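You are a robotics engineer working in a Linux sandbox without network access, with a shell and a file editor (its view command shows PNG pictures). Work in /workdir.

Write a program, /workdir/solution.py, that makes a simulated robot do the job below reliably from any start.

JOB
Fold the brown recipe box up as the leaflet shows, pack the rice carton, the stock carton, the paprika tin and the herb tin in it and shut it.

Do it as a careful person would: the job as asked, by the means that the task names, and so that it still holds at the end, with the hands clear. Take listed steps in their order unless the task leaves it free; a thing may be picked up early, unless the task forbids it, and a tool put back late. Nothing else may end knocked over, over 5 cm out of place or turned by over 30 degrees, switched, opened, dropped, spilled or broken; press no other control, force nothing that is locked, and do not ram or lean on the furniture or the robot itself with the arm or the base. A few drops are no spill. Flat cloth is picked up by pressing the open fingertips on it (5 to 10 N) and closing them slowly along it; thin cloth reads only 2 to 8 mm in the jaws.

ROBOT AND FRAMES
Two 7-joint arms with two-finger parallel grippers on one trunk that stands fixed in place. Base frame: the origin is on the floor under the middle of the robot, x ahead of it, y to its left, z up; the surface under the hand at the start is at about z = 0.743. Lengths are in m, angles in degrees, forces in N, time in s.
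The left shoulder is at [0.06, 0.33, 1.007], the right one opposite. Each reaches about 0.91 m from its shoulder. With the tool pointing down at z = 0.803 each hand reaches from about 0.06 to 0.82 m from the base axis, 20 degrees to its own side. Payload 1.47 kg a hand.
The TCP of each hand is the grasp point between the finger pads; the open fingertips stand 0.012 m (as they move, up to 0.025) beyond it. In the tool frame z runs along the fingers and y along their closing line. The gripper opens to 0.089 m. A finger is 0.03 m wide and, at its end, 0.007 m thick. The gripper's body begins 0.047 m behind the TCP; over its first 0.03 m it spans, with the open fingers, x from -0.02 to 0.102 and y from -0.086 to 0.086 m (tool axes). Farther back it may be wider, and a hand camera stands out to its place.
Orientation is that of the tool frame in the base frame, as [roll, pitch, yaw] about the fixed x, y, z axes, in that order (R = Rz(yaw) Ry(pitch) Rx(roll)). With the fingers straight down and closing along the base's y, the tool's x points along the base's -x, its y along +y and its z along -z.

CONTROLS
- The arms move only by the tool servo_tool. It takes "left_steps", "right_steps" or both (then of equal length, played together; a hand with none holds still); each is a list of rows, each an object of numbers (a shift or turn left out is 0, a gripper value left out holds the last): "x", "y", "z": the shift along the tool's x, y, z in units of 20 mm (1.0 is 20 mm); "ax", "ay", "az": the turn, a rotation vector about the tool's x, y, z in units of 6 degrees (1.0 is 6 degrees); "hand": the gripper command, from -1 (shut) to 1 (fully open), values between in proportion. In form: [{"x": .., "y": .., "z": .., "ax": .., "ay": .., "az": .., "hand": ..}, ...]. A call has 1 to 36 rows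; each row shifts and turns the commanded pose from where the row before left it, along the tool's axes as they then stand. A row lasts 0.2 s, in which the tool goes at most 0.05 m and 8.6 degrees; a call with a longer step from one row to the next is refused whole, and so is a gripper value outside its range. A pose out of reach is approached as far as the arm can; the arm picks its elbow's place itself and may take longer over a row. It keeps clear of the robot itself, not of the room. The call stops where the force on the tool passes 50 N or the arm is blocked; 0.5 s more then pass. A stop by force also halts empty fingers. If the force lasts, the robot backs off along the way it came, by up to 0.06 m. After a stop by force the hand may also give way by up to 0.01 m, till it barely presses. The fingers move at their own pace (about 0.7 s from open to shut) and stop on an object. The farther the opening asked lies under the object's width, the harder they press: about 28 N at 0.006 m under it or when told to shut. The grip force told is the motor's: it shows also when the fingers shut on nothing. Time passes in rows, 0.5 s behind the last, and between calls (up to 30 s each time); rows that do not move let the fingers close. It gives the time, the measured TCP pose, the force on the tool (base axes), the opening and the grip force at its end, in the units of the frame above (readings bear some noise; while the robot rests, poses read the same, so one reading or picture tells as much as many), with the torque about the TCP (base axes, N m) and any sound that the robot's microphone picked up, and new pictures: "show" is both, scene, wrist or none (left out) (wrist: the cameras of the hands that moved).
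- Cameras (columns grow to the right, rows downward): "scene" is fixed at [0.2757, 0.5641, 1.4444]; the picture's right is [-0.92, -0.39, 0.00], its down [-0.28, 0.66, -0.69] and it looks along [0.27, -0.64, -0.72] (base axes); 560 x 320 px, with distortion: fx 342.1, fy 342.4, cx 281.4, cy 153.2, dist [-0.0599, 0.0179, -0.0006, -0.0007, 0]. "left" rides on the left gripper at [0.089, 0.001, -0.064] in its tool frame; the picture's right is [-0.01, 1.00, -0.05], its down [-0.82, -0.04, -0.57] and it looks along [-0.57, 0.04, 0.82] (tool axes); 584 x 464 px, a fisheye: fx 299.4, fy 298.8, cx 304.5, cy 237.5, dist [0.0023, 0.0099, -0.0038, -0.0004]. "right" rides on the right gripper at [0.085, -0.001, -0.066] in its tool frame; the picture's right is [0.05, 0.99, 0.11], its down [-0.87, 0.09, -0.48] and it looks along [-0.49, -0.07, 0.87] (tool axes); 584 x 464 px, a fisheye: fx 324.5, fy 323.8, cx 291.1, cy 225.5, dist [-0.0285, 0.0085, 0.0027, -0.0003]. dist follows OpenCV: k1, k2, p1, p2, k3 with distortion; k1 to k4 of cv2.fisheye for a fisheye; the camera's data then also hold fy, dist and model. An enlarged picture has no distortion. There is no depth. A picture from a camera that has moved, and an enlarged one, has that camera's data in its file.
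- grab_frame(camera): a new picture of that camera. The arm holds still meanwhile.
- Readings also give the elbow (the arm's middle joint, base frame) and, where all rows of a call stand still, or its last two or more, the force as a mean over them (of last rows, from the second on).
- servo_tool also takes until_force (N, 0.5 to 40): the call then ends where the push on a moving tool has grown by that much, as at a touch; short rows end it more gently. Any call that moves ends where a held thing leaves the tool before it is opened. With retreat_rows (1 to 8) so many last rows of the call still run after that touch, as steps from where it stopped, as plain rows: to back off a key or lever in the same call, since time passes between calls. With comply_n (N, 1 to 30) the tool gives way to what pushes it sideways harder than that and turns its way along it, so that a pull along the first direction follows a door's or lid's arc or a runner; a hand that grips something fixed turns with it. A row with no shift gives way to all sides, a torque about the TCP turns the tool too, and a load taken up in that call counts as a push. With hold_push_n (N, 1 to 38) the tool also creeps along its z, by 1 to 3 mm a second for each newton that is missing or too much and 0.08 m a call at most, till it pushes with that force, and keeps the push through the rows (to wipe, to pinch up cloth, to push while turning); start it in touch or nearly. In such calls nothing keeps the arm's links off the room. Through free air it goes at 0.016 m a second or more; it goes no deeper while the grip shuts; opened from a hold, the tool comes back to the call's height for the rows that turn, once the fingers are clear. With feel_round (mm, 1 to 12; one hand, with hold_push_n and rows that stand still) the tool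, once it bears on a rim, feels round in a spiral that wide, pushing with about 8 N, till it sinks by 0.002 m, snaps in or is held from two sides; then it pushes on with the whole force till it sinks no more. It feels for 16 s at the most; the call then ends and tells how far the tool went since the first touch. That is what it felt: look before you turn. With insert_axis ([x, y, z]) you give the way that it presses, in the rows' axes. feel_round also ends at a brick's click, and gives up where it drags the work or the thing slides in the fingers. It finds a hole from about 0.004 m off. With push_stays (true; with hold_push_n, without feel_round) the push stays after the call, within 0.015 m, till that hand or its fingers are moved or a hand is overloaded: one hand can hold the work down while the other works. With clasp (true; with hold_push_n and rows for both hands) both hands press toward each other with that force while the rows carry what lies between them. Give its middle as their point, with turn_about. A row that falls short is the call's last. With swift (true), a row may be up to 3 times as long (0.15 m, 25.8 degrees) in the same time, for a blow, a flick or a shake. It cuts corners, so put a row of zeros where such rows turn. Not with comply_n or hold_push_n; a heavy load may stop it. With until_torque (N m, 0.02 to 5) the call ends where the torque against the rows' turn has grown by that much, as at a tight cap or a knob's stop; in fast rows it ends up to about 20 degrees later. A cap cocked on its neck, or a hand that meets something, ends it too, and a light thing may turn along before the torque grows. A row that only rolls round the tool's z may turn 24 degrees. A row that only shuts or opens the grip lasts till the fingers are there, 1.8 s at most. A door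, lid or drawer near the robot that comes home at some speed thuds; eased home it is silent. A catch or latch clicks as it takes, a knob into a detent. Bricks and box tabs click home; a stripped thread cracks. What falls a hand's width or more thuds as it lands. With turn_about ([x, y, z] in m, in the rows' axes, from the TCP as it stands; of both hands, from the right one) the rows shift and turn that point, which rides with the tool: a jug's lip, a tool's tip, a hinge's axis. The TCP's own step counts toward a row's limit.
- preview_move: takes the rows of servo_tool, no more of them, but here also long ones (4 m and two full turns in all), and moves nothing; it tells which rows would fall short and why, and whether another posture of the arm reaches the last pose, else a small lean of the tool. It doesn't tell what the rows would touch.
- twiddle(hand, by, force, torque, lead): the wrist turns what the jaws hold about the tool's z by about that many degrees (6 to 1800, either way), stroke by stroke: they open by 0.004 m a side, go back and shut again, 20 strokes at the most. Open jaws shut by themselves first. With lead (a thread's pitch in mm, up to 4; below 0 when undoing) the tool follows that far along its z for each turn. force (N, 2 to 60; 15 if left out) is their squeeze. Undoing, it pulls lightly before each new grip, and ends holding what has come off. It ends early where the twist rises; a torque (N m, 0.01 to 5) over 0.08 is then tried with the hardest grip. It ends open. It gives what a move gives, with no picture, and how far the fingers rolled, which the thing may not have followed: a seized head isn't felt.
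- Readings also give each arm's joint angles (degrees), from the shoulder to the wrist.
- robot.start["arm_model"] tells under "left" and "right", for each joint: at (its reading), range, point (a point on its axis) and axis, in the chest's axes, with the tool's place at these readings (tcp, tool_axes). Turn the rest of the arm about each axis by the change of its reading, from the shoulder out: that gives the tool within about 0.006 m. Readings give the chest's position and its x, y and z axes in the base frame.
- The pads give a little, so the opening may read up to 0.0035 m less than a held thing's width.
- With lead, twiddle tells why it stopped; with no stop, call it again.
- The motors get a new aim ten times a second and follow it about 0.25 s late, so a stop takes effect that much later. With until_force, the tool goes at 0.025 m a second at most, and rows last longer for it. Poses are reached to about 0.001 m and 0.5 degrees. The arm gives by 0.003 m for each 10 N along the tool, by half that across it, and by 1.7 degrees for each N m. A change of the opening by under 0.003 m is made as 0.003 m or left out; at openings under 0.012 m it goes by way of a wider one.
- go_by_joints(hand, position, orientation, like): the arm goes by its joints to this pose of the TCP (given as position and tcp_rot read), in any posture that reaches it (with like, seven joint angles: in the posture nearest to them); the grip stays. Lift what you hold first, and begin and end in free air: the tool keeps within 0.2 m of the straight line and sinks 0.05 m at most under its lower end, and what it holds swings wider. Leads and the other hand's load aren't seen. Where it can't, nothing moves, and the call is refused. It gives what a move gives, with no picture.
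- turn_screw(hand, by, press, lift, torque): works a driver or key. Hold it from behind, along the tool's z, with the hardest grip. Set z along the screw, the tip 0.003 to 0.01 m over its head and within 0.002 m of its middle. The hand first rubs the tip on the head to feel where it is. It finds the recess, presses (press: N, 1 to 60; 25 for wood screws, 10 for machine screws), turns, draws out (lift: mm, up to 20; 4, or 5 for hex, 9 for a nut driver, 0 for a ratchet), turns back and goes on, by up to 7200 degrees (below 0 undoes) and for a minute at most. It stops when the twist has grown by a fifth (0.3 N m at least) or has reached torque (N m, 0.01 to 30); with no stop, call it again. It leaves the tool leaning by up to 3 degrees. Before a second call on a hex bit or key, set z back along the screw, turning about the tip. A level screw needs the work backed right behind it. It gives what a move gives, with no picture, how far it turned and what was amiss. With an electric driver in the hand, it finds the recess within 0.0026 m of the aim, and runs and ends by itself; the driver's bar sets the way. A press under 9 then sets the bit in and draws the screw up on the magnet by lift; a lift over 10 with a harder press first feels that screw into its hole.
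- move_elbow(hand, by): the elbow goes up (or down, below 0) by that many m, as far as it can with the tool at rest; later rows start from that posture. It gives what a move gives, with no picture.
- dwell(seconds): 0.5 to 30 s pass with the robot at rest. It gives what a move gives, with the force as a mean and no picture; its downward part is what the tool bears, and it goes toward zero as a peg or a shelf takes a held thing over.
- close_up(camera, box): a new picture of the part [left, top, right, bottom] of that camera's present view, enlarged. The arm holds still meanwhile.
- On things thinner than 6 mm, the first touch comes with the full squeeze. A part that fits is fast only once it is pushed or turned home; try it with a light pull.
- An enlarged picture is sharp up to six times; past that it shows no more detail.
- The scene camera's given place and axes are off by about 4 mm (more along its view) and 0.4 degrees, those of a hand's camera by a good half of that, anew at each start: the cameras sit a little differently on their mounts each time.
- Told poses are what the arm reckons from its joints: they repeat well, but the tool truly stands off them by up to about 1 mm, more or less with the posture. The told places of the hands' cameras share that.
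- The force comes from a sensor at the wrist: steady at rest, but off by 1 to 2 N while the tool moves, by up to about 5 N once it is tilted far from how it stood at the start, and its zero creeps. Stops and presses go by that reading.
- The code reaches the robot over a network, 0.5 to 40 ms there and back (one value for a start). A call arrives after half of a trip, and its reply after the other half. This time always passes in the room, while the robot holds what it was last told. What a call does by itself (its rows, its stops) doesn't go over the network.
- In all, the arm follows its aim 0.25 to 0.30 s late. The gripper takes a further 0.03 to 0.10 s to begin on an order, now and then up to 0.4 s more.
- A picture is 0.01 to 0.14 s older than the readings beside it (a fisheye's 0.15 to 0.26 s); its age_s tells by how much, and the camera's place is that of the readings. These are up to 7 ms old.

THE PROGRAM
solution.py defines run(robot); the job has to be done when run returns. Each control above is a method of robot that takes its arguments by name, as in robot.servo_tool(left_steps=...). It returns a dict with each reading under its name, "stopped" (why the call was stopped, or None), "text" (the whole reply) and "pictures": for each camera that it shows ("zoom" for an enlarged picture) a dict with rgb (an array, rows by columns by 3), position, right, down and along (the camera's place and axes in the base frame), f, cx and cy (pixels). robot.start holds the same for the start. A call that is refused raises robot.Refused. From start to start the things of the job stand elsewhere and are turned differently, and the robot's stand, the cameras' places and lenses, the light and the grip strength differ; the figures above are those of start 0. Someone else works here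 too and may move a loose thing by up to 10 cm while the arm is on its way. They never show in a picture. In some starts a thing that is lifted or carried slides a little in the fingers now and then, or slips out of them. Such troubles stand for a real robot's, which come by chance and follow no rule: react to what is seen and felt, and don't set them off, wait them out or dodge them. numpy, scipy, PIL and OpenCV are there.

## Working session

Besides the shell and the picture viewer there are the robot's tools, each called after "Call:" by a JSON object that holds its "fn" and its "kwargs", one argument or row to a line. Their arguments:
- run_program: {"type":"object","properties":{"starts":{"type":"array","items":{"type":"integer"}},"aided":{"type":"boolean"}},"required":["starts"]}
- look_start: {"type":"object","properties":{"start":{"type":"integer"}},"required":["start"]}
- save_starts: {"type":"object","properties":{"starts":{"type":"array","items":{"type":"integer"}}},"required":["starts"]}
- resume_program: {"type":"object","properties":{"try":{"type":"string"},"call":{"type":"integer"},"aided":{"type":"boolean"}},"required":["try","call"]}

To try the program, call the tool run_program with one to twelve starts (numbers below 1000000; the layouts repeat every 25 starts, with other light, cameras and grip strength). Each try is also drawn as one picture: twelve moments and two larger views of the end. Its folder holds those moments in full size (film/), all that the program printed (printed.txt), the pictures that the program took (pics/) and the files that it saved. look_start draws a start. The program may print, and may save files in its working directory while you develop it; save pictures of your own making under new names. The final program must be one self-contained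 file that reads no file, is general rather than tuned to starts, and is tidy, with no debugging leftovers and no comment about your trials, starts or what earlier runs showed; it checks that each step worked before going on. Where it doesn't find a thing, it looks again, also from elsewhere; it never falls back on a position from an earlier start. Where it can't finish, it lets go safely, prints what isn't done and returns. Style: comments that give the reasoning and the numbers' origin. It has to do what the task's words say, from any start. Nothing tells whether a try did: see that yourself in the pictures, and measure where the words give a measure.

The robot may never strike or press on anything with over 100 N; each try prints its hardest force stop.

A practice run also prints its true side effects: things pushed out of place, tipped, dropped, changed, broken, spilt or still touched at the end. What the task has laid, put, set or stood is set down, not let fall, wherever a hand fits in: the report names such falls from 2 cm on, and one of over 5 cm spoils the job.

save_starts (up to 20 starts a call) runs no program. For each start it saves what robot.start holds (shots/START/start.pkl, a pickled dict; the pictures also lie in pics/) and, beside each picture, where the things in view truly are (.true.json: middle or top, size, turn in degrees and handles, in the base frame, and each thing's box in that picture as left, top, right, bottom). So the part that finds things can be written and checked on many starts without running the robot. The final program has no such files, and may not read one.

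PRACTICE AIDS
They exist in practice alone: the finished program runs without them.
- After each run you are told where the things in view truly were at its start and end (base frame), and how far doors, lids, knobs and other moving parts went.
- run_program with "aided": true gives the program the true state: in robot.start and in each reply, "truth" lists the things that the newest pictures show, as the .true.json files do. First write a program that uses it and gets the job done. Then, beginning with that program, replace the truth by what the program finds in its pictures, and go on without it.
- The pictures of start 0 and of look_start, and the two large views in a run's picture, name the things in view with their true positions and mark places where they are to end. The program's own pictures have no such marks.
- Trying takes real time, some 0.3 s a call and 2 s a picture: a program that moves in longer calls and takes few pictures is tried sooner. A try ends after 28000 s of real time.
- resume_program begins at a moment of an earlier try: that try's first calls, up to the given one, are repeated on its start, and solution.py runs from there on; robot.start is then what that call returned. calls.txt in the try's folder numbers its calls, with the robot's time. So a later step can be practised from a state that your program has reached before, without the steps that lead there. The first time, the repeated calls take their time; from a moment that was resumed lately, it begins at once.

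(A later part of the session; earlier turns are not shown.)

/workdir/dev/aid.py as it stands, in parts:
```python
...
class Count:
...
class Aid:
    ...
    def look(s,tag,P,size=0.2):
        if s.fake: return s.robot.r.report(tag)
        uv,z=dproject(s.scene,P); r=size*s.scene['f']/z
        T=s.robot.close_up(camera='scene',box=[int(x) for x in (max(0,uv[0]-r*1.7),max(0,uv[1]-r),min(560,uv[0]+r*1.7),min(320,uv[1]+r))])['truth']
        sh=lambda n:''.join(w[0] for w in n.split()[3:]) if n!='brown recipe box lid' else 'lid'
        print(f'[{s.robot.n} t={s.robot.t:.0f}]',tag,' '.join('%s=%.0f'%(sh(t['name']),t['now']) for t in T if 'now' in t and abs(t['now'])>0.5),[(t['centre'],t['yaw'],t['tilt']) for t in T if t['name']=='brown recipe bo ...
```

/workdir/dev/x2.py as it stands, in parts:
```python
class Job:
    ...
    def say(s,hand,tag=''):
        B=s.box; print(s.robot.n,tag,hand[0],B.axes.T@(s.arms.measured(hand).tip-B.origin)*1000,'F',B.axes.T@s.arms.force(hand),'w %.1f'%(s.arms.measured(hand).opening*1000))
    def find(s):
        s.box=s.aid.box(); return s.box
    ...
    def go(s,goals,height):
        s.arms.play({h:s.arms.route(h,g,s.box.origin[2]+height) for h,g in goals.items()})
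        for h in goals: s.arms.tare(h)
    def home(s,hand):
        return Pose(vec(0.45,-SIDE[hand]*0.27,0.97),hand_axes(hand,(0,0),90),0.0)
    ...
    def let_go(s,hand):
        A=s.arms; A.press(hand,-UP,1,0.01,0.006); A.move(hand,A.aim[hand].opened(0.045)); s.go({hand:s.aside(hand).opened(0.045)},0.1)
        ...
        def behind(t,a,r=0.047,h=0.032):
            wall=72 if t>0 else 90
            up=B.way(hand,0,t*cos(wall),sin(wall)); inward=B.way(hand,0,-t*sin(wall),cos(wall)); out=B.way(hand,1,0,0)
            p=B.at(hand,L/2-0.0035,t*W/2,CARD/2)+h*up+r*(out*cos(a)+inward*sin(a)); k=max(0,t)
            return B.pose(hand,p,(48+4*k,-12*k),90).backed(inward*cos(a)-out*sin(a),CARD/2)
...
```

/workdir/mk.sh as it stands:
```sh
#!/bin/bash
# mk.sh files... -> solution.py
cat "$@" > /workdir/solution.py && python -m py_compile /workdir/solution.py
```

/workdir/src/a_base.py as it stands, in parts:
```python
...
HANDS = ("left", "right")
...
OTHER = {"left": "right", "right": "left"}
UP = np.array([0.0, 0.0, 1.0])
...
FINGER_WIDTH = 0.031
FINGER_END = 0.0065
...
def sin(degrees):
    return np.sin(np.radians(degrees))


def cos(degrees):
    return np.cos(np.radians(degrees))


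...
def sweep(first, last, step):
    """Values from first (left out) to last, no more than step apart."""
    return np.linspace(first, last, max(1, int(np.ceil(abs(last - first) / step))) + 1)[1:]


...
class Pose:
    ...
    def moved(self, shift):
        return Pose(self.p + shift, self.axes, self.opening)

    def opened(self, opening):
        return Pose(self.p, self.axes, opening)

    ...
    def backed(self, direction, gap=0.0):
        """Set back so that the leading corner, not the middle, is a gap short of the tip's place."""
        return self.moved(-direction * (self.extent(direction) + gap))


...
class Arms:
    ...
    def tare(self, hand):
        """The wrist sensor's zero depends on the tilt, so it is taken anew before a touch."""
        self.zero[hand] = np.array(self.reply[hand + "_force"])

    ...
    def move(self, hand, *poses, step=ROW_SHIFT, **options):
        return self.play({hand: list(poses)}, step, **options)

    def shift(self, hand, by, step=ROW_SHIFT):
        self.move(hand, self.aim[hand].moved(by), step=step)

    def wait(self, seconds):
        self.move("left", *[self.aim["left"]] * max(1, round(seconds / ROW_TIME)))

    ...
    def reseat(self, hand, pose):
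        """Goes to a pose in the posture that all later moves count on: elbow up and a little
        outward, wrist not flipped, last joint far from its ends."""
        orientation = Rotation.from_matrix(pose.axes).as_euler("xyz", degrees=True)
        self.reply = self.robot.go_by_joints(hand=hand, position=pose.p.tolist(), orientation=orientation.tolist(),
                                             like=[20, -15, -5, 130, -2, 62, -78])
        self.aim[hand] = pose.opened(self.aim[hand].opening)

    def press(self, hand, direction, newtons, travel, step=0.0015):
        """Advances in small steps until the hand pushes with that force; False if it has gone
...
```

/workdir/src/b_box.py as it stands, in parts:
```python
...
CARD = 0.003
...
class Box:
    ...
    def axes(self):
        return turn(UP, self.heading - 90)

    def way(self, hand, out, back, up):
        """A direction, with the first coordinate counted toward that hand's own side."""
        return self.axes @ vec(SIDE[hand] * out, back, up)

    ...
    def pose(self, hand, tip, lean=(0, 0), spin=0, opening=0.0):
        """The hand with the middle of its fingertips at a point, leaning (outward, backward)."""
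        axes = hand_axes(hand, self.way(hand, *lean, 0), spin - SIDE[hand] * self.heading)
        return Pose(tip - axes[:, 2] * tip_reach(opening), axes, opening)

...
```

```bash
cd /workdir
cat fk.py; cat rep.py
```

```text
import rep,types,sys,time,numpy as np,traceback
S=types.ModuleType('S'); exec(compile(open('solution.py').read(),'solution.py','exec'),S.__dict__)
folded='f' in sys.argv[1:]
F=rep.Fake(S,S.Box((0.505 if folded else 0.54,-0.01,0.7385),-2,(.208,.137,.063)),edge=0.404,folded=folded)
t=time.time()
try: S.run(F)
except Exception: traceback.print_exc()
print('real',time.time()-t); F.film()
"""my own rough physics stand-in of box + hands, for clearance checks (dev only)"""
import mujoco, numpy as np, cv2, types
from scipy.spatial.transform import Rotation as Rot
from scipy.spatial import ConvexHull
import os; JOINTS=os.environ.get('Q')
def load(*parts):
    m=types.ModuleType('S'); src=''.join(open(f'/workdir/src/{p}.py').read() for p in parts)
    open('/tmp/S.py','w').write(src); exec(compile(src,'/tmp/S.py','exec'),m.__dict__); return m
def bx(x,y,z): return [(a,b,c) for a in x for b in y for c in z]
def ring(rx,ry,z,x0=0,n=12,p=1): return [(x0+rx*np.sign(np.cos(t))*abs(np.cos(t))**p,ry*np.sign(np.sin(t))*abs(np.sin(t))**p,z) for t in np.arange(n)*2*np.pi/n]
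BODY={'body':ring(25,52,-48,3,16,.5)+ring(32,52,-100,1,16,.6)+ring(38,47,-152,0,16,.8),'wrist':ring(40,40,-152)+ring(42,42,-290),'plug':bx((-9,9),(-54,0),(-176,-158)),
 'mic':bx((-57,-30),(-20,20),(-121,-84)),'cam':[(x,y,z) for y in(-15,15) for x,z in((74,-78),(100,-58),(114,-84),(90,-102))],'rod':bx((34,38),(-5,5),(-130,-118))+bx((82,86),(-5,5),(-98,-86))}
def FING(s): return {'pad':bx((-15.5,15.5),(0,s*6.5),(-41,0))+bx((-8.5,8.5),(s*13,),(-41,-9)),
   'link':bx((-14,14),(s*2,s*15),(-50,-41))+bx((-9,9),(s*22,s*32),(-67,-57))}
def KN(s): return bx((-6.5,6.5),(s*28,s*52),(-75,-62))
class Fake:
    class Refused(Exception): pass
    def __init__(s,S,box,edge=None,items=(),frac=0.53,strength=1.0,mu_f=0.8,mu_c=0.4,folded=False,seed=0):
        s.S=S; s.size=box.size; s.z=box.origin[2]; s.frac=frac; s.rng=np.random.default_rng(seed)
        P=S.cut_pattern(*box.size); s.P=P; meshes=[]; s.verts={}
        def geom(name,v,extra):
            v=np.array(v,float); s.verts[name]=v
            meshes.append(f'<mesh name="{name}" vertex="{" ".join("%.5f"%x for x in v.ravel())}"/>'); return f'<geom name="{name}" type="mesh" mesh="{name}" {extra}/>'
        s.clen={}
        def body(n):
            par,c,w,o=P[n]; o=np.array(o)
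            on=o[np.abs((o-c)@w)<1e-6]; s.clen[n]=np.linalg.norm(on[0]-on[-1]) if par else 0
            q=Rot.from_matrix(box.axes).as_quat(scalar_first=True)
            x=f'<body name="{n}"'+(f' pos="{box.origin[0]} {box.origin[1]} {s.z+0.0015}" quat="{q[0]} {q[1]} {q[2]} {q[3]}"><joint type="free" armature="0.00002"/>' if par is None else
              f'><joint name="{n}" pos="{c[0]} {c[1]} 0" axis="{w[1]} {-w[0]} 0" armature="0.00004" damping="{0.02*s.clen[n]}" stiffness="1" frictionloss="{0.1*s.clen[n]*strength}" range="-170 175"/>')
            x+=geom(n,[(u,v,z) for u,v in o for z in(-.0014,.0014)],f'density="150" friction="{mu_c}" contype="1" conaffinity="15"')
            return x+''.join(body(k) for k in P if P[k][0]==n)+'</body>'
        xml=body('floor'); eq=''; act=''
        for i,h in enumerate(S.HANDS):
            y=0.2-0.4*i; at=f'friction="{mu_f}" contype="{2<<i}" conaffinity="{9+(4>>i)}" density="0"'
            xml+=f'<body name="m{h}" mocap="true" pos="0.44 {y} 1.03" quat="0 0 1 0"/><body name="{h}" gravcomp="1" pos="0.44 {y} 1.03" quat="0 0 1 0"><freejoint/><inertial pos="0 0 0" mass="1" diaginertia=".01 .01 .01"/>'
            for k,v in BODY.items(): xml+=geom(f'{h[0].upper()}.{k}',np.array(v)/1000,at)
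            for sg in(-1,1):
                for k,G in(('f',FING(sg)),('k',{'kn':KN(sg)})):
                    xml+=f'<body gravcomp="1"><inertial pos="0 0 0" mass=".05" diaginertia=".0001 .0001 .0001"/><joint name="{h}{k}y{sg}" type="slide" axis="0 {sg} 0" armature=".3" damping="60"/><joint name="{h}{k}z{sg}" type="slide" axis="0 0 1" armature=".3" damping="100"/>'
                    xml+=''.join(geom(f'{h[0].upper()}.{n}{"-+"[sg>0]}',np.array(v)/1000,at) for n,v in G.items())+'</body>'
                    act+=f'<position name="{h}{k}y{sg}" joint="{h}{k}y{sg}" kp="20000" forcerange="-24 24"/><position name="{h}{k}z{sg}" joint="{h}{k}z{sg}" kp="40000"/>'
            xml+='</body>'
            eq+=f'<weld body1="m{h}" body2="{h}" solref="-1050 -70" solimp=".5 .5 .001"/><joint joint1="{h}fy1" joint2="{h}fy-1" solref=".003 1"/>'
            eq+=''.join(f'<joint name="{h} {k}" joint1="{h} {k}" polycoef="1.5708 0 0 0 0" active="false" solref=".004 1" solimp=".99 .99 .001"/>' for k in('outer','top','inner'))
        for n,p,sz,m in items: xml+=f'<body name="{n}" pos="{p[0]} {p[1]} {p[2]}"><freejoint/>'+geom(n,bx(*[(-a/2,a/2) for a in sz]),f'mass="{m}" friction=".4" contype="1" conaffinity="15"')+'</body>'
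        edge=box.origin[0]-box.width/2-0.03 if edge is None else edge; s.edge=edge
        s.m=m=mujoco.MjModel.from_xml_string(f'<mujoco><option timestep="0.001" integrator="implicitfast" cone="elliptic" impratio="10"/><default><geom solref=".003 1" solimp=".97 .995 .0005"/></default><asset>{"".join(meshes)}</asset><worldbody><geom name="table" type="box" size=".4 .5 .02" pos="{edge+.4} 0 {s.z-.02}" friction=".35" contype="8" conaffinity="7"/>{xml}</worldbody><equality>{eq}</equality><actuator>{act}</actuator></mujoco>')
        s.d=d=mujoco.MjData(m); s.names=[n for n in P if n!='floor']; s.j=np.array([m.joint(n).id for n in s.names]); s.q=m.jnt_qposadr[s.j]
        s.My=np.array([s.clen[n] for n in s.names])*1.05*strength; s.peak=np.zeros(len(s.j)); s.rest=np.zeros(len(s.j))
        s.cmd={h:(d.mocap_pos[i].copy(),np.diag([-1.,1,-1])) for i,h in enumerate(S.HANDS)}; s.w={h:.089 for h in S.HANDS}; s.wa=dict(s.w)
        s.locked={h:False for h in S.HANDS}; s.sound=''
        if folded:
            for i,n in enumerate(s.names):
                if n in('front','back') or n.split()[-1] in('ear','outer','top','inner'):
                    d.qpos[s.q[i]]=np.pi/2; s.peak[i]=np.radians(130 if n in('front','back') else 160 if 'ear' in n else 90); s.rest[i]=s.peak[i]*.52
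        s.hg={h:[g for g in range(m.ngeom) if m.geom(g).name[:2]==h[0].upper()+'.'] for h in S.HANDS}
        s.og=[g for g in range(m.ngeom) if m.geom(g).name[1]!='.']; s.gn=[m.geom(g).name for g in range(m.ngeom)]
        s.ai={h:[(m.actuator(f'{h}{k}y{sg}').id,m.actuator(f'{h}{k}z{sg}').id,k) for sg in(-1,1) for k in 'fk'] for h in S.HANDS}
        s.fq={h:m.joint(h+'fy1').qposadr[0] for h in S.HANDS}
        s.near={}; s.touch={}; s.frames=[]; s.calls=0; import kin; s.arm={h:kin.Arm(h) for h in S.HANDS}
        for h in S.HANDS: s.arm[h].go(*s.cmd[h],n=10)
        for i in range(50): s.tick()
        s.start=s.reply()
    def tick(s):
        m,d=s.m,s.d; a=d.qpos[s.q]; e=np.radians(12)
        s.peak=np.maximum(s.peak,abs(a)); span=np.maximum(e,s.peak*(1.04-s.frac))
        s.rest=np.clip(s.rest,a-span,a+span); s.rest+=np.where(s.peak>2*e,np.maximum(0,a*(s.frac+.09)-s.rest),0)*.01/20
        m.jnt_stiffness[s.j]=s.My/span; m.qpos_spring[s.q]=s.rest
        for h in s.w:
            s.wa[h]+=np.clip(s.w[h]-s.wa[h],-.0013,.0013); w=min(.089,max(0,2*d.qpos[s.fq[h]]))
            for iy,iz,k in s.ai[h]:
                d.ctrl[iy]=s.wa[h]/2-(.001 if s.w[h]<1e-4 else 0) if k=='f' else .032*np.sin(w/.089*1.3)/np.sin(1.3); d.ctrl[iz]=s.S.tip_reach(w) if k=='f' else .0242-.02*(w/.089)**1.5
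            if not s.locked[h]:
                o,t,i=(np.degrees(a[s.names.index(f'{h} {k}')]) for k in('outer','top','inner'))
                if t+i>177 and abs(o-90)<8:
                    s.locked[h]=True; s.sound='click'
                    for k in('outer','top','inner'): d.eq_active[m.equality(f'{h} {k}').id]=1
        mujoco.mj_step(m,d,10)
    def forces(s):
        F={h:np.zeros(3) for h in s.w}; f=np.zeros(6); pair={}
        for i,c in enumerate(s.d.contact):
            for k,sg in((0,-1),(1,1)):
                n=s.gn[c.geom[k]]
                if n[1]=='.':
                    mujoco.mj_contactForce(s.m,s.d,i,f); F['left' if n[0]=='L' else 'right']+=sg*c.frame.reshape(3,3).T@f[:3]
                    key=(n.rstrip('+-'),s.gn[c.geom[1-k]].rstrip('+-')); pair[key]=pair.get(key,0)+f[0]
        for k,v in pair.items(): s.touch[k]=max(s.touch.get(k,0),v)
        return F
    def watch(s):
        m,d=s.m,s.d; s.forces()
        for h,(p,R) in s.cmd.items():
            sg=-s.S.SIDE[h]; q=p-.2468*R[:,2]-[.06,.33*sg,1.007]; al=q@R[:,2]; k=(h,'REACH')
            s.near[k]=min(s.near.get(k,1),.637-np.hypot(al,np.linalg.norm(q-al*R[:,2])-.076))
            a=s.arm[h]; q0=a.q.copy(); a.go(p,R,n=2); mg=np.degrees(np.minimum(a.q-a.lim[:,0],a.lim[:,1]-a.q))
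            for i in range(7): k=(h,f'J.{i+1}'); s.near[k]=min(s.near.get(k,1),mg[i]/1000)
            k=(h,'J.rate'); s.near[k]=min(s.near.get(k,1),(45-np.degrees(abs(a.q-q0).max()))/1000)
            P=a.fk(a.q)[2]; k=(h,'J.base'); s.near[k]=min(s.near.get(k,1),min(np.hypot(*(x[:2]-P[0][:2])) for x in (P[5],P[6],p-.15*R[:,2]))-.12)
        for A,B in((s.hg['left'],s.hg['right']+s.og),(s.hg['right'],s.og)):
            for a in A:
                for b in B:
                    if 'pad' in s.gn[a] and s.gn[b][1]!='.': continue
                    if np.linalg.norm(d.geom_xpos[a]-d.geom_xpos[b])>m.geom_rbound[a]+m.geom_rbound[b]+.03: continue
                    x=mujoco.mj_geomDistance(m,d,a,b,.03,None); k=(s.gn[a].rstrip('+-'),s.gn[b].rstrip('+-'))
                    if x!=0: s.near[k]=min(s.near.get(k,1),x)
    def reply(s,stopped=None):
        r={'stopped':stopped,'text':'','time_s':s.d.time}; F=s.forces()
        if s.sound: r['sound']=s.sound; s.sound=''
        for h in s.w:
            b=s.d.body(h); r[h+'_position']=b.xpos.copy(); r[h+'_tcp_rot']=Rot.from_matrix(b.xmat.reshape(3,3)).as_euler('xyz',degrees=True)
            r[h+'_joint angles']=np.degrees(s.arm[h].q); r[h+'_force']=F[h]+s.rng.normal(0,.1,3); r[h+'_width']=max(0,2*s.d.qpos[s.fq[h]])
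        return r
    def servo_tool(s,left_steps,right_steps,until_force=None,show=None):
        s.calls+=1; F0=s.forces()
        for rows in zip(left_steps,right_steps):
            leg=[]
            for h,r in zip(s.w,rows):
                p,R=s.cmd[h]; dp=R@[r['x'],r['y'],r['z']]*.02; w=np.radians([r['ax'],r['ay'],r['az']])*6
                assert np.linalg.norm(dp)<.0501 and np.linalg.norm(w)<np.radians(8.61)
                s.w[h]=(r['hand']+1)/2*.089; s.cmd[h]=p+dp,R@Rot.from_rotvec(w).as_matrix(); leg.append((p,R,dp,w))
            n=20 if not until_force else max(20,int(max(np.linalg.norm(l[2]) for l in leg)/.00025))
            if all(np.linalg.norm(l[2])+np.linalg.norm(l[3])<1e-6 for l in leg): n=max(n,int(max(abs(s.w[h]-s.wa[h]) for h in s.w)/.0013))
            T=np.arange(1,n+1)/n; Q=[(Rot.from_matrix(R)*Rot.from_rotvec(T[:,None]*w)).as_quat(scalar_first=True) for p,R,dp,w in leg]
            for k in range(n):
                for i,(p,R,dp,w) in enumerate(leg): s.d.mocap_pos[i]=p+dp*T[k]; s.d.mocap_quat[i]=Q[i][k]
                s.tick()
                if until_force and any(np.linalg.norm(f-F0[h])>until_force for h,f in s.forces().items()):
                    for i,h in enumerate(s.w): b=s.d.body(h); s.cmd[h]=b.xpos.copy(),b.xmat.reshape(3,3).copy(); s.d.mocap_pos[i]=b.xpos
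                    for k in range(25): s.tick()
                    return s.reply('touch')
            s.watch()
        for k in range(25): s.tick()
        return s.reply()
    def go_by_joints(s,hand,position,orientation,like):
        a=s.arm[hand]; q0=a.q.copy(); a.q=np.radians(like); R=Rot.from_euler('xyz',orientation,degrees=True).as_matrix(); q1=a.go(np.array(position),R,n=10).copy(); i=list(s.w).index(hand)
        for t in np.linspace(0,1,150):
            p,X,_,_=a.fk(q0+t*(q1-q0)); s.d.mocap_pos[i]=p; s.d.mocap_quat[i]=Rot.from_matrix(X).as_quat(scalar_first=True); s.tick()
        s.cmd[hand]=np.array(position),R
        for k in range(25): s.tick()
        return s.reply()
    def truth(s):
        b=s.d.body('floor'); R=b.xmat.reshape(3,3)
        return s.S.Box([*b.xpos[:2],s.z],np.degrees(np.arctan2(R[1,1],R[0,1])),s.size,dict(zip(s.names,np.degrees(s.d.qpos[s.q]))))
    def report(s,tag,lim=0.008):
        t=s.truth(); sh=lambda n:''.join(w[0] for w in n.split()) if ' ' in n else n
        print(f'[{tag}] t={s.d.time:.0f}',(t.origin[:2]*1000).round(1),'%.1f'%t.heading,'tilt%.0f'%np.degrees(np.arccos(min(1,s.d.body('floor').xmat[8]))),' '.join(f'{sh(k)}={v:.0f}' for k,v in t.folds.items() if abs(v)>1.5))
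        print('    touch',' '.join(f'{a}/{sh(b)}:{v:.1f}' for (a,b),v in s.touch.items() if v>.05),'| near',' '.join(f'{a}/{sh(b)}:{v*1000:.0f}' for (a,b),v in s.near.items() if v<(lim*2.5 if b[1]=='.' else lim)))
        if JOINTS: print('    q',*[np.degrees(s.arm[h].q).round().astype(int) for h in s.w])
        s.near={}; s.touch={}; s.snap(tag)
    def snap(s,tag=''):
        m,d=s.m,s.d; c=s.d.body('floor').xpos+[0,0,.09]; ims=[]
        for az,el in((180,20),(100,10),(180,89)):
            e=np.array([np.cos(np.radians(az))*np.cos(np.radians(el)),np.sin(np.radians(az))*np.cos(np.radians(el)),np.sin(np.radians(el))]); r=np.cross([0,0,1],e); r/=np.linalg.norm(r); M=np.array([r,np.cross(r,e),e])
            im=np.full((260,330,3),255,np.uint8); zb=np.full(im.shape[:2],-9.); yy,xx=np.mgrid[:260,:330]
            for g in range(1,m.ngeom):
                i=m.geom_dataid[g]; V=m.mesh_vert[m.mesh_vertadr[i]:][:m.mesh_vertnum[i]]@d.geom_xmat[g].reshape(3,3).T+d.geom_xpos[g]; V=(V-c)@M.T*750+[165,130,0]
                col=np.array({'L.':(230,150,150),'R.':(150,220,150)}.get(s.gn[g][:2],(110,170,220))); H=ConvexHull(V)
                for f,q in zip(H.simplices,H.equations):
                    if q[2]<.02: continue
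                    k=np.zeros(zb.shape,np.uint8); cv2.fillConvexPoly(k,V[f,:2].round().astype(np.int32),1); k=np.nonzero(k)
                    z=np.clip(-(q[0]*k[1]+q[1]*k[0]+q[3])/q[2],V[f,2].min(),V[f,2].max())/1000; ok=z>zb[k]; k=(k[0][ok],k[1][ok]); zb[k]=z[ok]; im[k]=col*(.6+.4*(q[:3]@[.4,-.6,.69]))
            ims.append(im)
        im=np.hstack(ims); cv2.putText(im,tag,(3,14),0,.5,(0,0,0)); s.frames.append(im)
    def film(s,f='/workdir/v/r.png',sel=None):
        F=s.frames if sel is None else [s.frames[i] for i in sel]
        F=F+[F[0]*0+255]*(len(F)%2); cv2.imwrite(f,np.vstack([np.hstack(F[i:i+2]) for i in range(0,len(F),2)]))
```

```bash
cd /workdir && cat > dev/x3.py <<'E'
WALL=86.5
class Job(Job):
    def hold_front(s,hand):
        A,B=s.arms,s.find(); L,W,H=B.size
        p=B.pose(hand,B.at(hand,0.03,-W/2-0.002,H-0.026),(25,0),270,0.0)
        s.go({hand:p.opened(0.03)},0.1)
        A.move(hand,p); A.press(hand,-UP,18,0.012,0.008); s.say(hand,'down')
    def wing(s,hand,top=160):
        A,B=s.arms,s.find(); L,W,H=B.size
        fwd=B.way(hand,0,-1,0); out=B.way(hand,1,0,0)
        crease=B.at(hand,L/2-0.0112,W/2,CARD/2)+(H+0.036)*B.way(hand,0,cos(WALL),sin(WALL))
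        def at(a,shut=False):
            q=crease+0.032*(out*cos(a)+fwd*sin(a))+CARD/2*(out*sin(a)-fwd*cos(a))-fwd*FINGER_END*np.interp(a,(50,90),(1,0))
            g=0.0 if shut else (q-crease)@fwd+CARD/2+np.interp(a,(100,125),(0.016,0.0))
            p=B.pose(hand,q-fwd*g/2,(55,0),270,g)
            return p.moved(p.axes[:,0]*FINGER_WIDTH/2)
        s.go({hand:at(-30,True).moved(out*0.04)},0.1)
        A.move(hand,at(-30,True)); a0=-30
        for a in (45,85):
            A.move(hand,*[at(b,True) for b in sweep(a0,a,10)]); a0=a; s.say(hand,str(a)); s.look(str(a),crease,0.12)
        A.move(hand,at(85),step=0.005)
        for a in (top,):
            A.move(hand,*[at(b) for b in sweep(a0,a,8)]); A.wait(0.6); a0=a; s.say(hand,str(a)); s.look(str(a),crease,0.12)
        A.move(hand,*[at(b) for b in sweep(top,60,10)],at(60).moved(out*0.04)); s.look('wing',crease,0.12)
    def shut(s,hand):
        A,B=s.arms,s.find(); L,W,H=B.size; other=OTHER[hand]
        hinge=B.at(hand,0,W/2+H*cos(WALL),CARD/2+H); lid=W-0.003; edge=W+2*H*cos(WALL)+CARD/2; d=0.9*H-0.015; P=B.origin+UP*0.07
        def spot(rise,fold):
            g=fold-rise
            return hinge+B.way(hand,0,-(lid*cos(rise)+d*cos(g)+CARD/2*sin(g)),lid*sin(rise)-d*sin(g)+CARD/2*cos(g))
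        def finger(p,tilt,g):
            q=B.pose(hand,p,(-0.3*tilt,-tilt),270,g); y=q.axes[:,1]*np.sign(q.axes[:,1]@B.axes[:,1])
            return q.moved(y*g/2)
        def flat(rise):
            return finger(spot(rise,3),np.interp(rise,(0,50),(25,0)),0.0).backed(B.way(hand,0,-sin(rise),-cos(rise)))
        def over_edge(g):
            fold=np.degrees(np.arcsin((edge*sin(g)+CARD/2)/lid)); return spot(fold-g,fold)
        s.go({hand:flat(101)},0.22)
        A.move(hand,*[flat(a) for a in sweep(101,68,5)]); s.say(hand,'68'); s.look('68',P,0.16)
        A.press(other,-UP,1,0.012,0.008); A.move(other,A.aim[other].opened(0.03)); A.shift(other,B.way(other,0.02,-0.005,0.045))
        s.go({other:B.pose(other,B.at(other,L/2+0.1,-0.03,0.1),(20,0),180,0.07)},0.1)
        A.move(hand,*[flat(a) for a in sweep(68,30,4)]); s.say(hand,'30'); s.look('30',P,0.14)
        A.move(hand,*[flat(a) for a in sweep(30,2,4)],finger(over_edge(22),25,0.0),step=0.008); s.say(hand,'flat'); s.look('flat',P,0.14)
        block=B.pose(other,B.at(other,0,W/2+CARD/2+0.003,0.025),(15,0),180,0.07).backed(-B.axes[:,1])
        s.go({other:block.moved(B.way(other,L/2+0.07,0.015,0.05))},0.08)
        A.move(other,block.moved(B.way(other,0,0.015,0.0)),block); s.say(other,'block')
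        A.move(hand,finger(over_edge(22),25,0.085),step=0.006); s.say(hand,'open')
        A.move(hand,*[finger(over_edge(g),25,0.085) for g in sweep(22,56,4)]); s.say(hand,'56'); s.say(other); s.look('56',P,0.12)
        A.move(hand,*[finger(spot(*a),25,0.085) for a in ((13,71),(20,80),(27,88),(28,106))],step=0.005); s.say(hand,'106'); s.say(other); s.look('106',P,0.12)
        A.move(hand,finger(spot(21,106),25,0.085),finger(spot(21,106),8,0.085),step=0.004); s.say(hand,'in'); s.look('in',P,0.12)
        A.move(hand,*[finger(spot(21,106)+B.way(hand,0,-0.02*k,0),8-10*k,0.085) for k in sweep(0,1,0.15)]); s.say(hand,'down'); s.look('down',P,0.12)
        A.shift(hand,UP*0.02); s.look('free',P,0.12)
        s.go({hand:B.pose(hand,B.at(hand,0,-W/2+0.025,H+0.02),(0,0),270)},0.09)
        for i in range(5):
            A.shift(hand,-UP*0.005); s.say(hand,'home')
        s.look('home',P,0.12); A.wait(15); s.say(hand,'home')
        A.shift(hand,UP*0.03,step=0.004); s.look('shut',P,0.12)
        A.shift(other,B.way(other,0,0.015,0)); s.go({h:s.home(h) for h in HANDS},0.12); s.look('shut',P,0.12); A.wait(20); s.look('shut',P,0.12)
E
cat > dev/r5.py <<'E'
def run(robot):
    robot=Count(robot); J=Job(robot); A=J.arms
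    if J.aid.fake:
        for h in HANDS: A.reseat(h,J.home(h))
    J.hold_front('left'); J.wing('right'); J.let_go('left')
    J.hold_front('right'); J.wing('left'); J.shut('left')
E
./mk.sh src/a_base.py src/b_box.py dev/aid.py dev/x2.py dev/x3.py dev/r5.py; Q=1 python fk.py f 2>&1 | sed -e 's/ l[oti]=[0-9]*//g; s/ r[oti]=[0-9]*//g; s/ [lr][fb]e=[0-9]*//g'
```

```text
5 down l [-29.9 -70.6  35.9] F [-0.6  8.7 20.1] w 2.7
8 45 r [126.7  60.4  87.7] F [ 2.8  2.2 -0.8] w 0.0
[45] t=19 [500.7  -8.3] -1.5 tilt1 front=91 back=91 lid=5 rw=22
    touch L.pad/front:52.7 R.pad/rw:4.3 | near L.link/front:2
    q [ 20  15  14 135  48  24  79] [ 10  25 -10 118  72  65  42]
9 85 r [107.7  44.9  87.6] F [ 3.8  3.1 -0. ] w 0.0
[85] t=20 [501.7  -7.2] -0.9 tilt1 front=91 back=91 lid=5 rw=71
    touch L.pad/front:50.1 R.pad/rw:5.8 | near L.link/front:2
    q [ 20  15  14 135  48  24  79] [ 12  23  -9 121  74  62  42]
12 160 r [75.3 71.1 87.7] F [ 9.8  3.8 -1.4] w 14.5
[160] t=24 [504.3   2.1] 4.4 tilt1 front=91 back=91 lid=2 rw=128
    touch L.pad/front:52.4 R.pad/rw:9.5 R.pad/lid:10.2 | near L.link/front:2
    q [ 20  15  14 135  48  24  79] [ 14  27  -8 115  75  61  45]
[wing] t=27 [501.6  -8.1] -1.8 tilt0 front=90 back=85 rw=65
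    touch L.pad/front:51.8 R.pad/lid:8.8 R.pad/rw:8.3 | near L.link/front:2
    q [ 20  15  14 135  48  24  79] [  7  27 -12 115  69  68  42]
26 down r [ 30.  -70.5  21. ] F [-0.  -0.3 -0.1] w 0.0
29 45 l [-125.4   59.5   87.6] F [-0.1  0.3 -0.2] w 0.0
[45] t=47 [452.6  92.2] -19.8 tilt0 front=85 back=85 rw=64
    touch L.pad/front:53.9 R.pad/rw:0.5 R.pad/ro:20.1 L.pad/lw:0.5 | near L.link/front:2 L.cam/tuck:0 L.link/lw:8 R.mic/rw:1
    q [ 0 45 -6 83 48 90 41] [ 33  15   1 136  57  23  75]
30 85 l [-106.2   43.6   87.7] F [-0.5  0.1 -0.1] w 0.0
[85] t=48 [438.8  87.4] -14.4 tilt0 front=85 back=85 rw=69
    touch L.pad/lw:0.8 L.link/lw:1.4 R.mic/rw:0.6 R.pad/ro:1.0 | near L.link/lw:-0 R.mic/rw:-0
    q [ 1 40 -6 91 48 88 39] [ 33  15   1 136  57  23  75]
33 160 l [-75.4  67.7  89.7] F [-8.9  0.2  3.3] w 13.8
[160] t=52 [453.3  83.4] -23.0 tilt1 front=85 back=91 lid=5 lw=16 rw=64
    touch L.link/lw:1.5 R.mic/rw:0.7 R.pad/ro:9.2 L.kn/lw:9.5 L.pad/lw:0.9 | near L.body/lw:1 L.link/lw:-0 L.kn/lw:-0 R.mic/rw:-0
    q [ 4 41 -4 89 50 85 42] [ 33  15   1 136  57  23  75]
[wing] t=55 [433.5  88.4] -11.8 tilt0 front=85 back=85 lw=4 rw=67
    touch L.pad/lw:0.9 L.kn/lw:8.4 R.mic/rw:0.1 R.pad/ro:8.9 | near L.body/lw:2 L.link/lw:0 L.kn/lw:-0 R.mic/rw:-0
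    q [-3 51 -6 73 47 95 43] [ 33  15   1 136  57  23  75]
36 68 l [  0.   11.5 229.5] F [0.3 0.1 0. ] w 0.0
[68] t=59 [414.7  92.2] -11.4 tilt17 front=85 back=85 lw=4 rw=64
    touch R.mic/rw:0.1 L.pad/tuck:0.4 | near R.mic/rw:-0 L.link/tuck:3
    q [ 39  -4  -7 117   0  67 111] [ 33  15   1 136  57  23  75]
47 30 l [ -0.  -77.7 156. ] F [ 0.3  0.  -0.2] w 0.0
[30] t=68 [-283.2   51.6] 11.3 tilt52 front=85 back=85 lw=4 rw=64
    touch L.pad/tuck:0.1 | near L.link/tuck:0 L.kn/tuck:8
    q [ 40 -21   1 148 -10  46 126] [ 37 -15  -5 157  30  27  18]
48 flat l [  -0.  -100.7   56.9] F [ 0.2 -0.  -0. ] w 0.0
[flat] t=72 [-2018.7    41.4] 164.6 tilt59 front=85 back=85 lw=4 rw=64
    touch  | near left/J.4:17 left/J.7:5
    q [ 20 -14  25 164 -50  18 170] [ 37 -15  -5 157  30  27  18]
50 block r [ 0.  88.5 25. ] F [-0.1 -0.4 -0.1] w 70.0
51 open l [  1.2 -62.2  74.8] F [0.3 0.  0.1] w 85.0
52 56 l [  1.2 -45.5  72.6] F [0.3 0.2 0.2] w 85.0
52  r [ 0.  88.5 25. ] F [-0.  -0.  -0.1] w 70.0
[56] t=79 [-5388.5   131.3] -75.0 tilt56 front=85 back=85 lw=4 rw=64
    touch  | near left/J.4:17 left/J.7:5
    q [ 15  -5  23 154 -56  19 168] [ 44  34  -6 106  25  31  31]
53 106 l [  1.2 -17.6 104.8] F [ 0.2 -0.1  0.1] w 85.0
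53  r [ 0.  88.5 25. ] F [ 0.  -0.1 -0.1] w 70.0
[106] t=82 [-6770.8    63.2] -4.6 tilt50 front=85 back=85 lw=4 rw=64
    touch  | near left/J.7:8 L.pad/R.mic:4 L.link/R.mic:14
    q [ 17  -6  20 150 -44  22 155] [ 44  34  -6 106  25  31  31]
54 in l [  0.5 -16.4  79.2] F [ 1.  -5.3  4.9] w 84.8
[in] t=83 [-7582.3    27.8] 45.9 tilt98 front=85 back=85 lw=4 rw=64
    touch L.link/R.mic:6.3 R.mic/L.link:6.3 | near left/J.7:14 L.pad/R.mic:3 L.link/R.mic:-0 L.kn/R.body:20 L.kn/R.mic:4
    q [ 17   2  18 142 -12  30 124] [ 44  34  -6 106  25  31  31]
55 down l [  0.2 -35.9  70.9] F [ 1.  -3.8  3.4] w 84.8
[down] t=85 [-8416.2    26. ] 144.8 tilt97 front=85 back=85 lw=4 rw=64
    touch L.link/R.mic:8.5 R.mic/L.link:8.5 | near L.pad/R.mic:13 L.link/R.mic:-0 L.kn/R.body:19 L.kn/R.mic:2
    q [ 15   4  19 138   0  39 112] [ 44  34  -6 106  25  31  31]
[free] t=86 [-8583.1    35.3] 161.4 tilt60 front=85 back=85 lw=4 rw=64
    touch L.link/R.mic:4.0 R.mic/L.link:4.0 | near L.link/R.mic:0 L.kn/R.body:18
    q [ 15   2  19 137   1  43 111] [ 44  34  -6 106  25  31  31]
58 home l [  0.  -43.5  78. ] F [-0.   0.  -0.1] w 0.0
59 home l [  0.  -43.5  73. ] F [ 0.  0. -0.] w 0.0
60 home l [ -0.  -43.5  68. ] F [-0.1 -0.3  0.1] w 0.0
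61 home l [  0.  -43.5  63. ] F [ 0.1 -0.1 -0.1] w 0.0
62 home l [  0.  -43.5  58. ] F [-0.1 -0.1 -0.1] w 0.0
[home] t=89 [-10079.3    106.7] -32.0 tilt128 front=85 back=85 lw=4 rw=64
    touch L.link/R.mic:2.9 R.mic/L.link:2.9 | near L.pad/R.mic:20 L.link/R.mic:-0 L.kn/R.body:17 L.kn/R.mic:5
    q [ 16   2  19 142  -1  36 114] [ 44  34  -6 106  25  31  31]
65 home l [  0.  -43.5  58. ] F [ 0.1 -0.   0. ] w 0.0
[shut] t=106 [-18592.6    137.1] -38.1 tilt44 front=85 back=85 lw=4 rw=64
    touch  | near 
    q [ 16  -2  19 140   1  42 113] [ 44  34  -6 106  25  31  31]
[shut] t=112 [-21541.6     21.7] 157.9 tilt96 front=85 back=85 lw=4 rw=64
    touch  | near 
    q [ 21 -15 -12 131  -3  63 -78] [ 30 -15 -20 131  -6  63 -76]
[shut] t=133 [-31566.3    140.7] -85.5 tilt41 front=85 back=85 lw=4 rw=64
    touch  | near 
    q [ 21 -15 -12 131  -3  63 -78] [ 30 -15 -20 131  -6  63 -76]
real 34.2457389831543
```

```bash
cd /workdir && cat > dev/x3.py <<'E'
WALL=86.5
class Job(Job):
    def wing(s,hand,top=160):
        A,B=s.arms,s.find(); L,W,H=B.size; other=OTHER[hand]
        fwd=B.way(hand,0,-1,0); out=B.way(hand,1,0,0); v=W/2+H*cos(WALL)
        crease=B.at(hand,L/2-0.0112,v,H+0.6*W)
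        def at(a,shut=False):
            q=crease+0.042*(out*cos(a)+fwd*sin(a))+CARD/2*(out*sin(a)-fwd*cos(a))-fwd*FINGER_END*np.interp(a,(50,90),(1,0))
            g=0.0 if shut else (q-crease)@fwd+CARD/2+np.interp(a,(100,125),(0.012,0.0))
            p=B.pose(hand,q-fwd*g/2,(78,0),90,g)
            return p.moved(-p.axes[:,0]*FINGER_WIDTH/2)
        pinch=B.pose(other,B.at(hand,0.02,v,H+W+0.9*H-0.028),(25,0),90,0.0)
        over=pinch.moved(-fwd*0.008).opened(0.05)
        s.go({hand:at(-35,True).moved(out*0.04),other:over},H+W+H+0.025)
        A.move(other,over.opened(0.012),pinch); A.press(other,-UP,8,0.012,0.004); s.say(other,'down')
        A.move(hand,at(-35,True)); a0=-35
        for a in (45,85):
            A.move(hand,*[at(b,True) for b in sweep(a0,a,10)]); a0=a; s.say(hand,str(a)); s.look(str(a),crease,0.12)
        A.move(hand,at(85),step=0.005)
        for a in (top,):
            A.move(hand,*[at(b) for b in sweep(a0,a,8)]); A.wait(0.6); a0=a; s.say(hand,str(a)); s.look(str(a),crease,0.12)
        A.move(hand,*[at(b) for b in sweep(top,60,10)],at(60).moved(out*0.06))
        A.press(other,-UP,1,0.012,0.008); A.move(other,pinch.opened(0.012),over); A.shift(other,UP*0.06); A.shift(other,-out*0.22)
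        s.look('wing',crease,0.12)
    def shut(s,hand):
        A,B=s.arms,s.find(); L,W,H=B.size; other=OTHER[hand]
        hinge=B.at(hand,0,W/2+H*cos(WALL),CARD/2+H); lid=W-0.003; edge=W+2*H*cos(WALL)+CARD/2; d=0.9*H-0.015; P=B.origin+UP*0.07
        def spot(rise,fold):
            g=fold-rise
            return hinge+B.way(hand,0,-(lid*cos(rise)+d*cos(g)+CARD/2*sin(g)),lid*sin(rise)-d*sin(g)+CARD/2*cos(g))
        def finger(p,tilt,g):
            q=B.pose(hand,p,(-0.4*tilt,-tilt),90,g); y=q.axes[:,1]*np.sign(q.axes[:,1]@B.axes[:,1])
            return q.moved(y*g/2)
        def flat(rise):
            return finger(spot(rise,3),np.interp(rise,(0,50),(25,0)),0.0).backed(B.way(hand,0,-sin(rise),-cos(rise)))
        def over_edge(g):
            fold=np.degrees(np.arcsin((edge*sin(g)+CARD/2)/lid)); return spot(fold-g,fold)
        hold=B.pose(other,B.at(other,L/2-0.002,-W/2+0.025,H+0.008),(45,0),180,0.012); hold=hold.moved(B.way(other,0.0042,0,-0.0042))
        s.go({other:hold.moved(B.way(other,0.1,0,0.03))},0.1); A.move(other,hold); A.tare(other); A.press(other,-UP,12,0.015,0.006); s.say(other,'hold')
        s.go({hand:flat(101).moved(B.way(hand,0.22,0,0))},0.22)
        A.move(hand,flat(101),*[flat(a) for a in sweep(101,60,5)]); s.say(hand,'60'); s.look('60',P,0.16)
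        A.move(hand,*[flat(a) for a in sweep(60,30,4)]); s.say(hand,'30'); s.look('30',P,0.14)
        A.shift(other,UP*0.015); A.shift(other,B.way(other,0.06,0,0))
        A.move(hand,*[flat(a) for a in sweep(30,2,4)],finger(over_edge(22),25,0.0),step=0.008); s.say(hand,'flat'); s.look('flat',P,0.14)
        block=B.pose(other,B.at(other,0.015,W/2+CARD/2+0.003,0.025),(45,8),180,0.0).backed(-B.axes[:,1])
        A.move(other,block.moved(B.way(other,L/2+0.05,0.02,0.03)),block.moved(B.way(other,0,0.02,0.0)),block); s.say(other,'block')
        A.move(hand,finger(over_edge(22),25,0.085),step=0.006); s.say(hand,'open')
        A.move(hand,*[finger(over_edge(g),25,0.085) for g in sweep(22,56,4)]); s.say(hand,'56'); s.say(other); s.look('56',P,0.12)
        A.move(hand,*[finger(spot(*a),25,0.085) for a in ((13,71),(20,80),(27,88),(28,106))],step=0.005); s.say(hand,'106'); s.say(other); s.look('106',P,0.12)
        A.move(hand,finger(spot(21,106),25,0.085),finger(spot(21,106),8,0.085),step=0.004); s.say(hand,'in'); s.look('in',P,0.12)
        A.move(hand,*[finger(spot(21,106)+B.way(hand,0,-0.02*k,0),8-10*k,0.085) for k in sweep(0,1,0.15)]); s.say(hand,'down'); s.look('down',P,0.12)
        A.shift(hand,UP*0.02); s.look('free',P,0.12)
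        s.go({hand:B.pose(hand,B.at(hand,0,-W/2+0.025,H+0.02),(0,0),90)},0.09)
        for i in range(4):
            A.shift(hand,-UP*0.006); s.say(hand,'home')
        s.look('home',P,0.12); A.wait(15); s.say(hand,'home')
        A.shift(hand,UP*0.03,step=0.004); s.look('shut',P,0.12)
        A.shift(other,B.way(other,0,0.015,0)); s.go({h:s.home(h) for h in HANDS},0.12); s.look('shut',P,0.12); A.wait(20); s.look('shut',P,0.12)
E
cat > dev/r5.py <<'E'
def run(robot):
    robot=Count(robot); J=Job(robot); A=J.arms
    if J.aid.fake:
        for h in HANDS: A.reseat(h,J.home(h))
    J.wing('right'); J.wing('left'); J.shut('left')
E
sed -i 's/edge=0.404,folded=folded)/edge=0.404,folded=folded,mu_f=0.55,mu_c=0.35)/' fk.py
cat > fk.sh <<'E'
#!/bin/bash
python fk.py "$@" 2>&1 | sed -e 's/ l[oti]=[0-9]*//g; s/ r[oti]=[0-9]*//g; s/ [lr][fb]e=[0-9]*//g'
E
chmod +x fk.sh; ./mk.sh src/a_base.py src/b_box.py dev/aid.py dev/x2.py dev/x3.py dev/r5.py; Q=1 ./fk.sh f | grep -v "^[0-9]* "
```

```text
[45] t=11 [498.7  -6.3] -4.2 tilt0 front=85 back=87 rw=31
[85] t=12 [492.6  -5.3] -3.7 tilt0 front=85 back=85 tuck=3 rw=78
[160] t=17 [496.5  -7.9] -1.9 tilt1 front=85 back=85 lid=3 tuck=3 rw=158
[wing] t=23 [497.1  -8.8] -2.1 tilt0 front=85 back=85 rw=79
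[45] t=30 [489.9 -12.8] 0.5 tilt0 front=85 back=87 tuck=2 lw=30 rw=79
[85] t=31 [486.8 -13.1] -0.1 tilt0 front=85 back=85 lid=2 tuck=3 lw=78 rw=79
[160] t=35 [486.9 -10.9] -1.9 tilt2 front=85 back=85 lid=3 tuck=4 lw=159 rw=79
[wing] t=42 [487.7  -8.8] -2.1 tilt0 front=85 back=85 lw=79 rw=79
[60] t=53 [481.5  -6.1] -0.4 tilt0 front=85 back=91 lid=26 tuck=3 lw=79 rw=79
[30] t=55 [461.9   1.6] 10.5 tilt0 front=85 back=91 lid=31 tuck=83 lw=86 rw=85
[flat] t=60 [489.7  10.5] 9.8 tilt0 front=85 back=91 lid=77 tuck=56 lw=89 rw=89
[56] t=66 [496.2   7.2] 2.2 tilt24 front=91 back=91 lid=68 tuck=97 lw=89 rw=89
[106] t=69 [486.6   9.4] -2.2 tilt49 front=91 back=91 lid=67 tuck=98 lw=89 rw=89
[in] t=70 [492.5  12.6] -5.0 tilt43 front=91 back=91 lid=66 tuck=98 lw=89 rw=89
[down] t=72 [505.4  14.5] -9.4 tilt27 front=91 back=91 lid=66 tuck=98 lw=89 rw=89
[free] t=73 [506.8  13.7] -9.3 tilt30 front=91 back=91 lid=66 tuck=98 lw=89 rw=89
[home] t=75 [504.6   9.9] -2.6 tilt0 front=91 back=85 lid=77 tuck=86 lw=89 rw=89
[shut] t=93 [500.   12.6] -6.9 tilt15 front=91 back=91 lid=73 tuck=93 lw=89 rw=89
[shut] t=97 [531.6 -30.3] -50.9 tilt0 front=85 back=85 lid=44 tuck=56 lw=88 rw=88
[shut] t=118 [531.6 -30.3] -50.9 tilt0 front=85 back=85 lid=45 tuck=56 lw=88 rw=88
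real 47.01476573944092
```

```bash
cd /workdir && Q=1 ./fk.sh f > /tmp/o.txt; sed -n 1,52p /tmp/o.txt | cut -c1-200
```

```text
5 down l [ 20.2  72.6 228.3] F [0.3 0.3 7.7] w 2.6
7 45 r [127.7  51.3 130.2] F [ 2.1  1.1 -0.2] w 0.0
[45] t=11 [498.7  -6.3] -4.2 tilt0 front=85 back=87 rw=31
    touch L.pad/tuck:61.6 R.pad/rw:3.5 | near L.link/tuck:4
    q [ 26  21   1  91  26  59 -77] [   9   32  -19  117   85   91 -148]
8 85 r [102.4  31.7 130. ] F [ 2.6  0.2 -0.2] w 0.0
[85] t=12 [492.6  -5.3] -3.7 tilt0 front=85 back=85 tuck=3 rw=78
    touch L.pad/tuck:52.6 R.pad/rw:5.1 | near L.link/tuck:4
    q [ 26  21   1  91  26  59 -77] [  12   29  -18  121   87   88 -149]
11 160 r [ 57.8  63.9 130. ] F [ 1.8 -2.8 -0. ] w 17.4
[160] t=17 [496.5  -7.9] -1.9 tilt1 front=85 back=85 lid=3 tuck=3 rw=158
    touch L.pad/tuck:62.1 R.pad/rw:4.5 R.pad/lid:0.3 | near L.link/tuck:4 R.link/lid:5 R.link/rw:5
    q [ 26  21   1  91  26  59 -77] [  14   33  -15  114   91   85 -146]
[wing] t=23 [497.1  -8.8] -2.1 tilt0 front=85 back=85 rw=79
    touch R.pad/lid:0.3 L.pad/tuck:50.4 R.pad/rw:3.2 | near L.link/tuck:3 R.link/lid:6 R.link/rw:7
    q [ 10  11  -7  93  27  77 -95] [   5   35  -21  112   81   96 -148]
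19 down r [-20.2  72.6 228.3] F [-0.4  0.6  7.7] w 2.6
21 45 l [-127.7   51.3  130.4] F [-2.9  1.6 -0. ] w 0.0
[45] t=30 [489.9 -12.8] 0.5 tilt0 front=85 back=87 tuck=2 lw=30 rw=79
    touch R.pad/tuck:50.9 L.pad/lw:3.1 | near R.link/tuck:4
    q [  -3   33   -2  113   78   85 -146] [ 38  18 -14  97  31  58 -78]
22 85 l [-102.3   32.1  130.3] F [-3.6  2.2  1.2] w 0.0
[85] t=31 [486.8 -13.1] -0.1 tilt0 front=85 back=85 lid=2 tuck=3 lw=78 rw=79
    touch R.pad/tuck:53.5 L.pad/lw:3.6 | near R.link/tuck:4
    q [  -1   30   -1  118   80   82 -147] [ 38  18 -14  97  31  58 -78]
25 160 l [-57.9  63.8 130. ] F [-2.3 -2.6 -0.3] w 17.4
[160] t=35 [486.9 -10.9] -1.9 tilt2 front=85 back=85 lid=3 tuck=4 lw=159 rw=79
    touch R.pad/tuck:53.6 L.pad/lw:4.1 | near L.link/lid:5 L.link/lw:6 R.link/tuck:4
    q [   2   34    2  110   84   79 -144] [ 38  18 -14  97  31  58 -78]
[wing] t=42 [487.7  -8.8] -2.1 tilt0 front=85 back=85 lw=79 rw=79
    touch R.pad/tuck:48.2 L.pad/lw:3.2 | near L.link/lid:7 L.link/lw:8 R.link/tuck:3
    q [  -7   36   -4  107   74   90 -145] [ 24   6 -24 100  28  75 -95]
37 hold r [105.7 -44.3  60.9] F [ 1.5 -2.1 12.6] w 12.4
39 60 l [ -0.1 -10.8 219.4] F [-0.3  0.5  0.7] w 0.0
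[60] t=53 [481.5  -6.1] -0.4 tilt0 front=85 back=91 lid=26 tuck=3 lw=79 rw=79
    touch R.pad/rt:14.4 L.pad/tuck:1.2 | near 
    q [ 41  12  -2  99   0  68 -53] [ 29  10 -18 142  76  48 -50]
40 30 l [ -0.  -77.5 158.1] F [1.9 0.1 4.8] w 0.0
[30] t=55 [461.9   1.6] 10.5 tilt0 front=85 back=91 lid=31 tuck=83 lw=86 rw=85
    touch L.pad/tuck:6.3 R.pad/rt:13.8 | near 
    q [ 47   3   1 123 -13  50 -36] [ 29  10 -18 142  76  48 -50]
43 flat l [   0.1 -100.9   57.4] F [-0.4 -0.4  1.2] w 0.0
[flat] t=60 [489.7  10.5] 9.8 tilt0 front=85 back=91 lid=77 tuck=56 lw=89 rw=89
    touch L.pad/tuck:4.4 R.pad/rt:11.3 | near 
    q [ 53  11   1 134 -47  37   1] [ 24   6 -24 144  67  53 -49]
44 block r [15.3 89.8 25. ] F [ 0.6  2.9 -0.2] w 0.0
45 open l [ -1.1 -73.2  82.4] F [ -8.6 -34.7  15. ] w 84.2
46 56 l [ -0.8 -57.8  84.7] F [ -8.9 -41.2  22.9] w 84.5
46  r [ 18.4 102.2  20.7] F [  9.7  42.9 -15.1] w 0.0
[56] t=66 [496.2   7.2] 2.2 tilt24 front=91 back=91 lid=68 tuck=97 lw=89 rw=89
    touch L.pad/tuck:46.1 R.pad/back:45.0 R.link/back:2.4 | near R.link/rt:7 R.body/ro:2 R.body/rt:2 R.body/ri:7 R.link/rbe:2 R.link/ro:0 R.link/ri:4 R.body/back:5 R.body/rbe:6 R.link/back:0 R.link/li
    q [ 50  16  -1 126 -45  36  -7] [ 28  39 -15 102  71  60 -31]
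```

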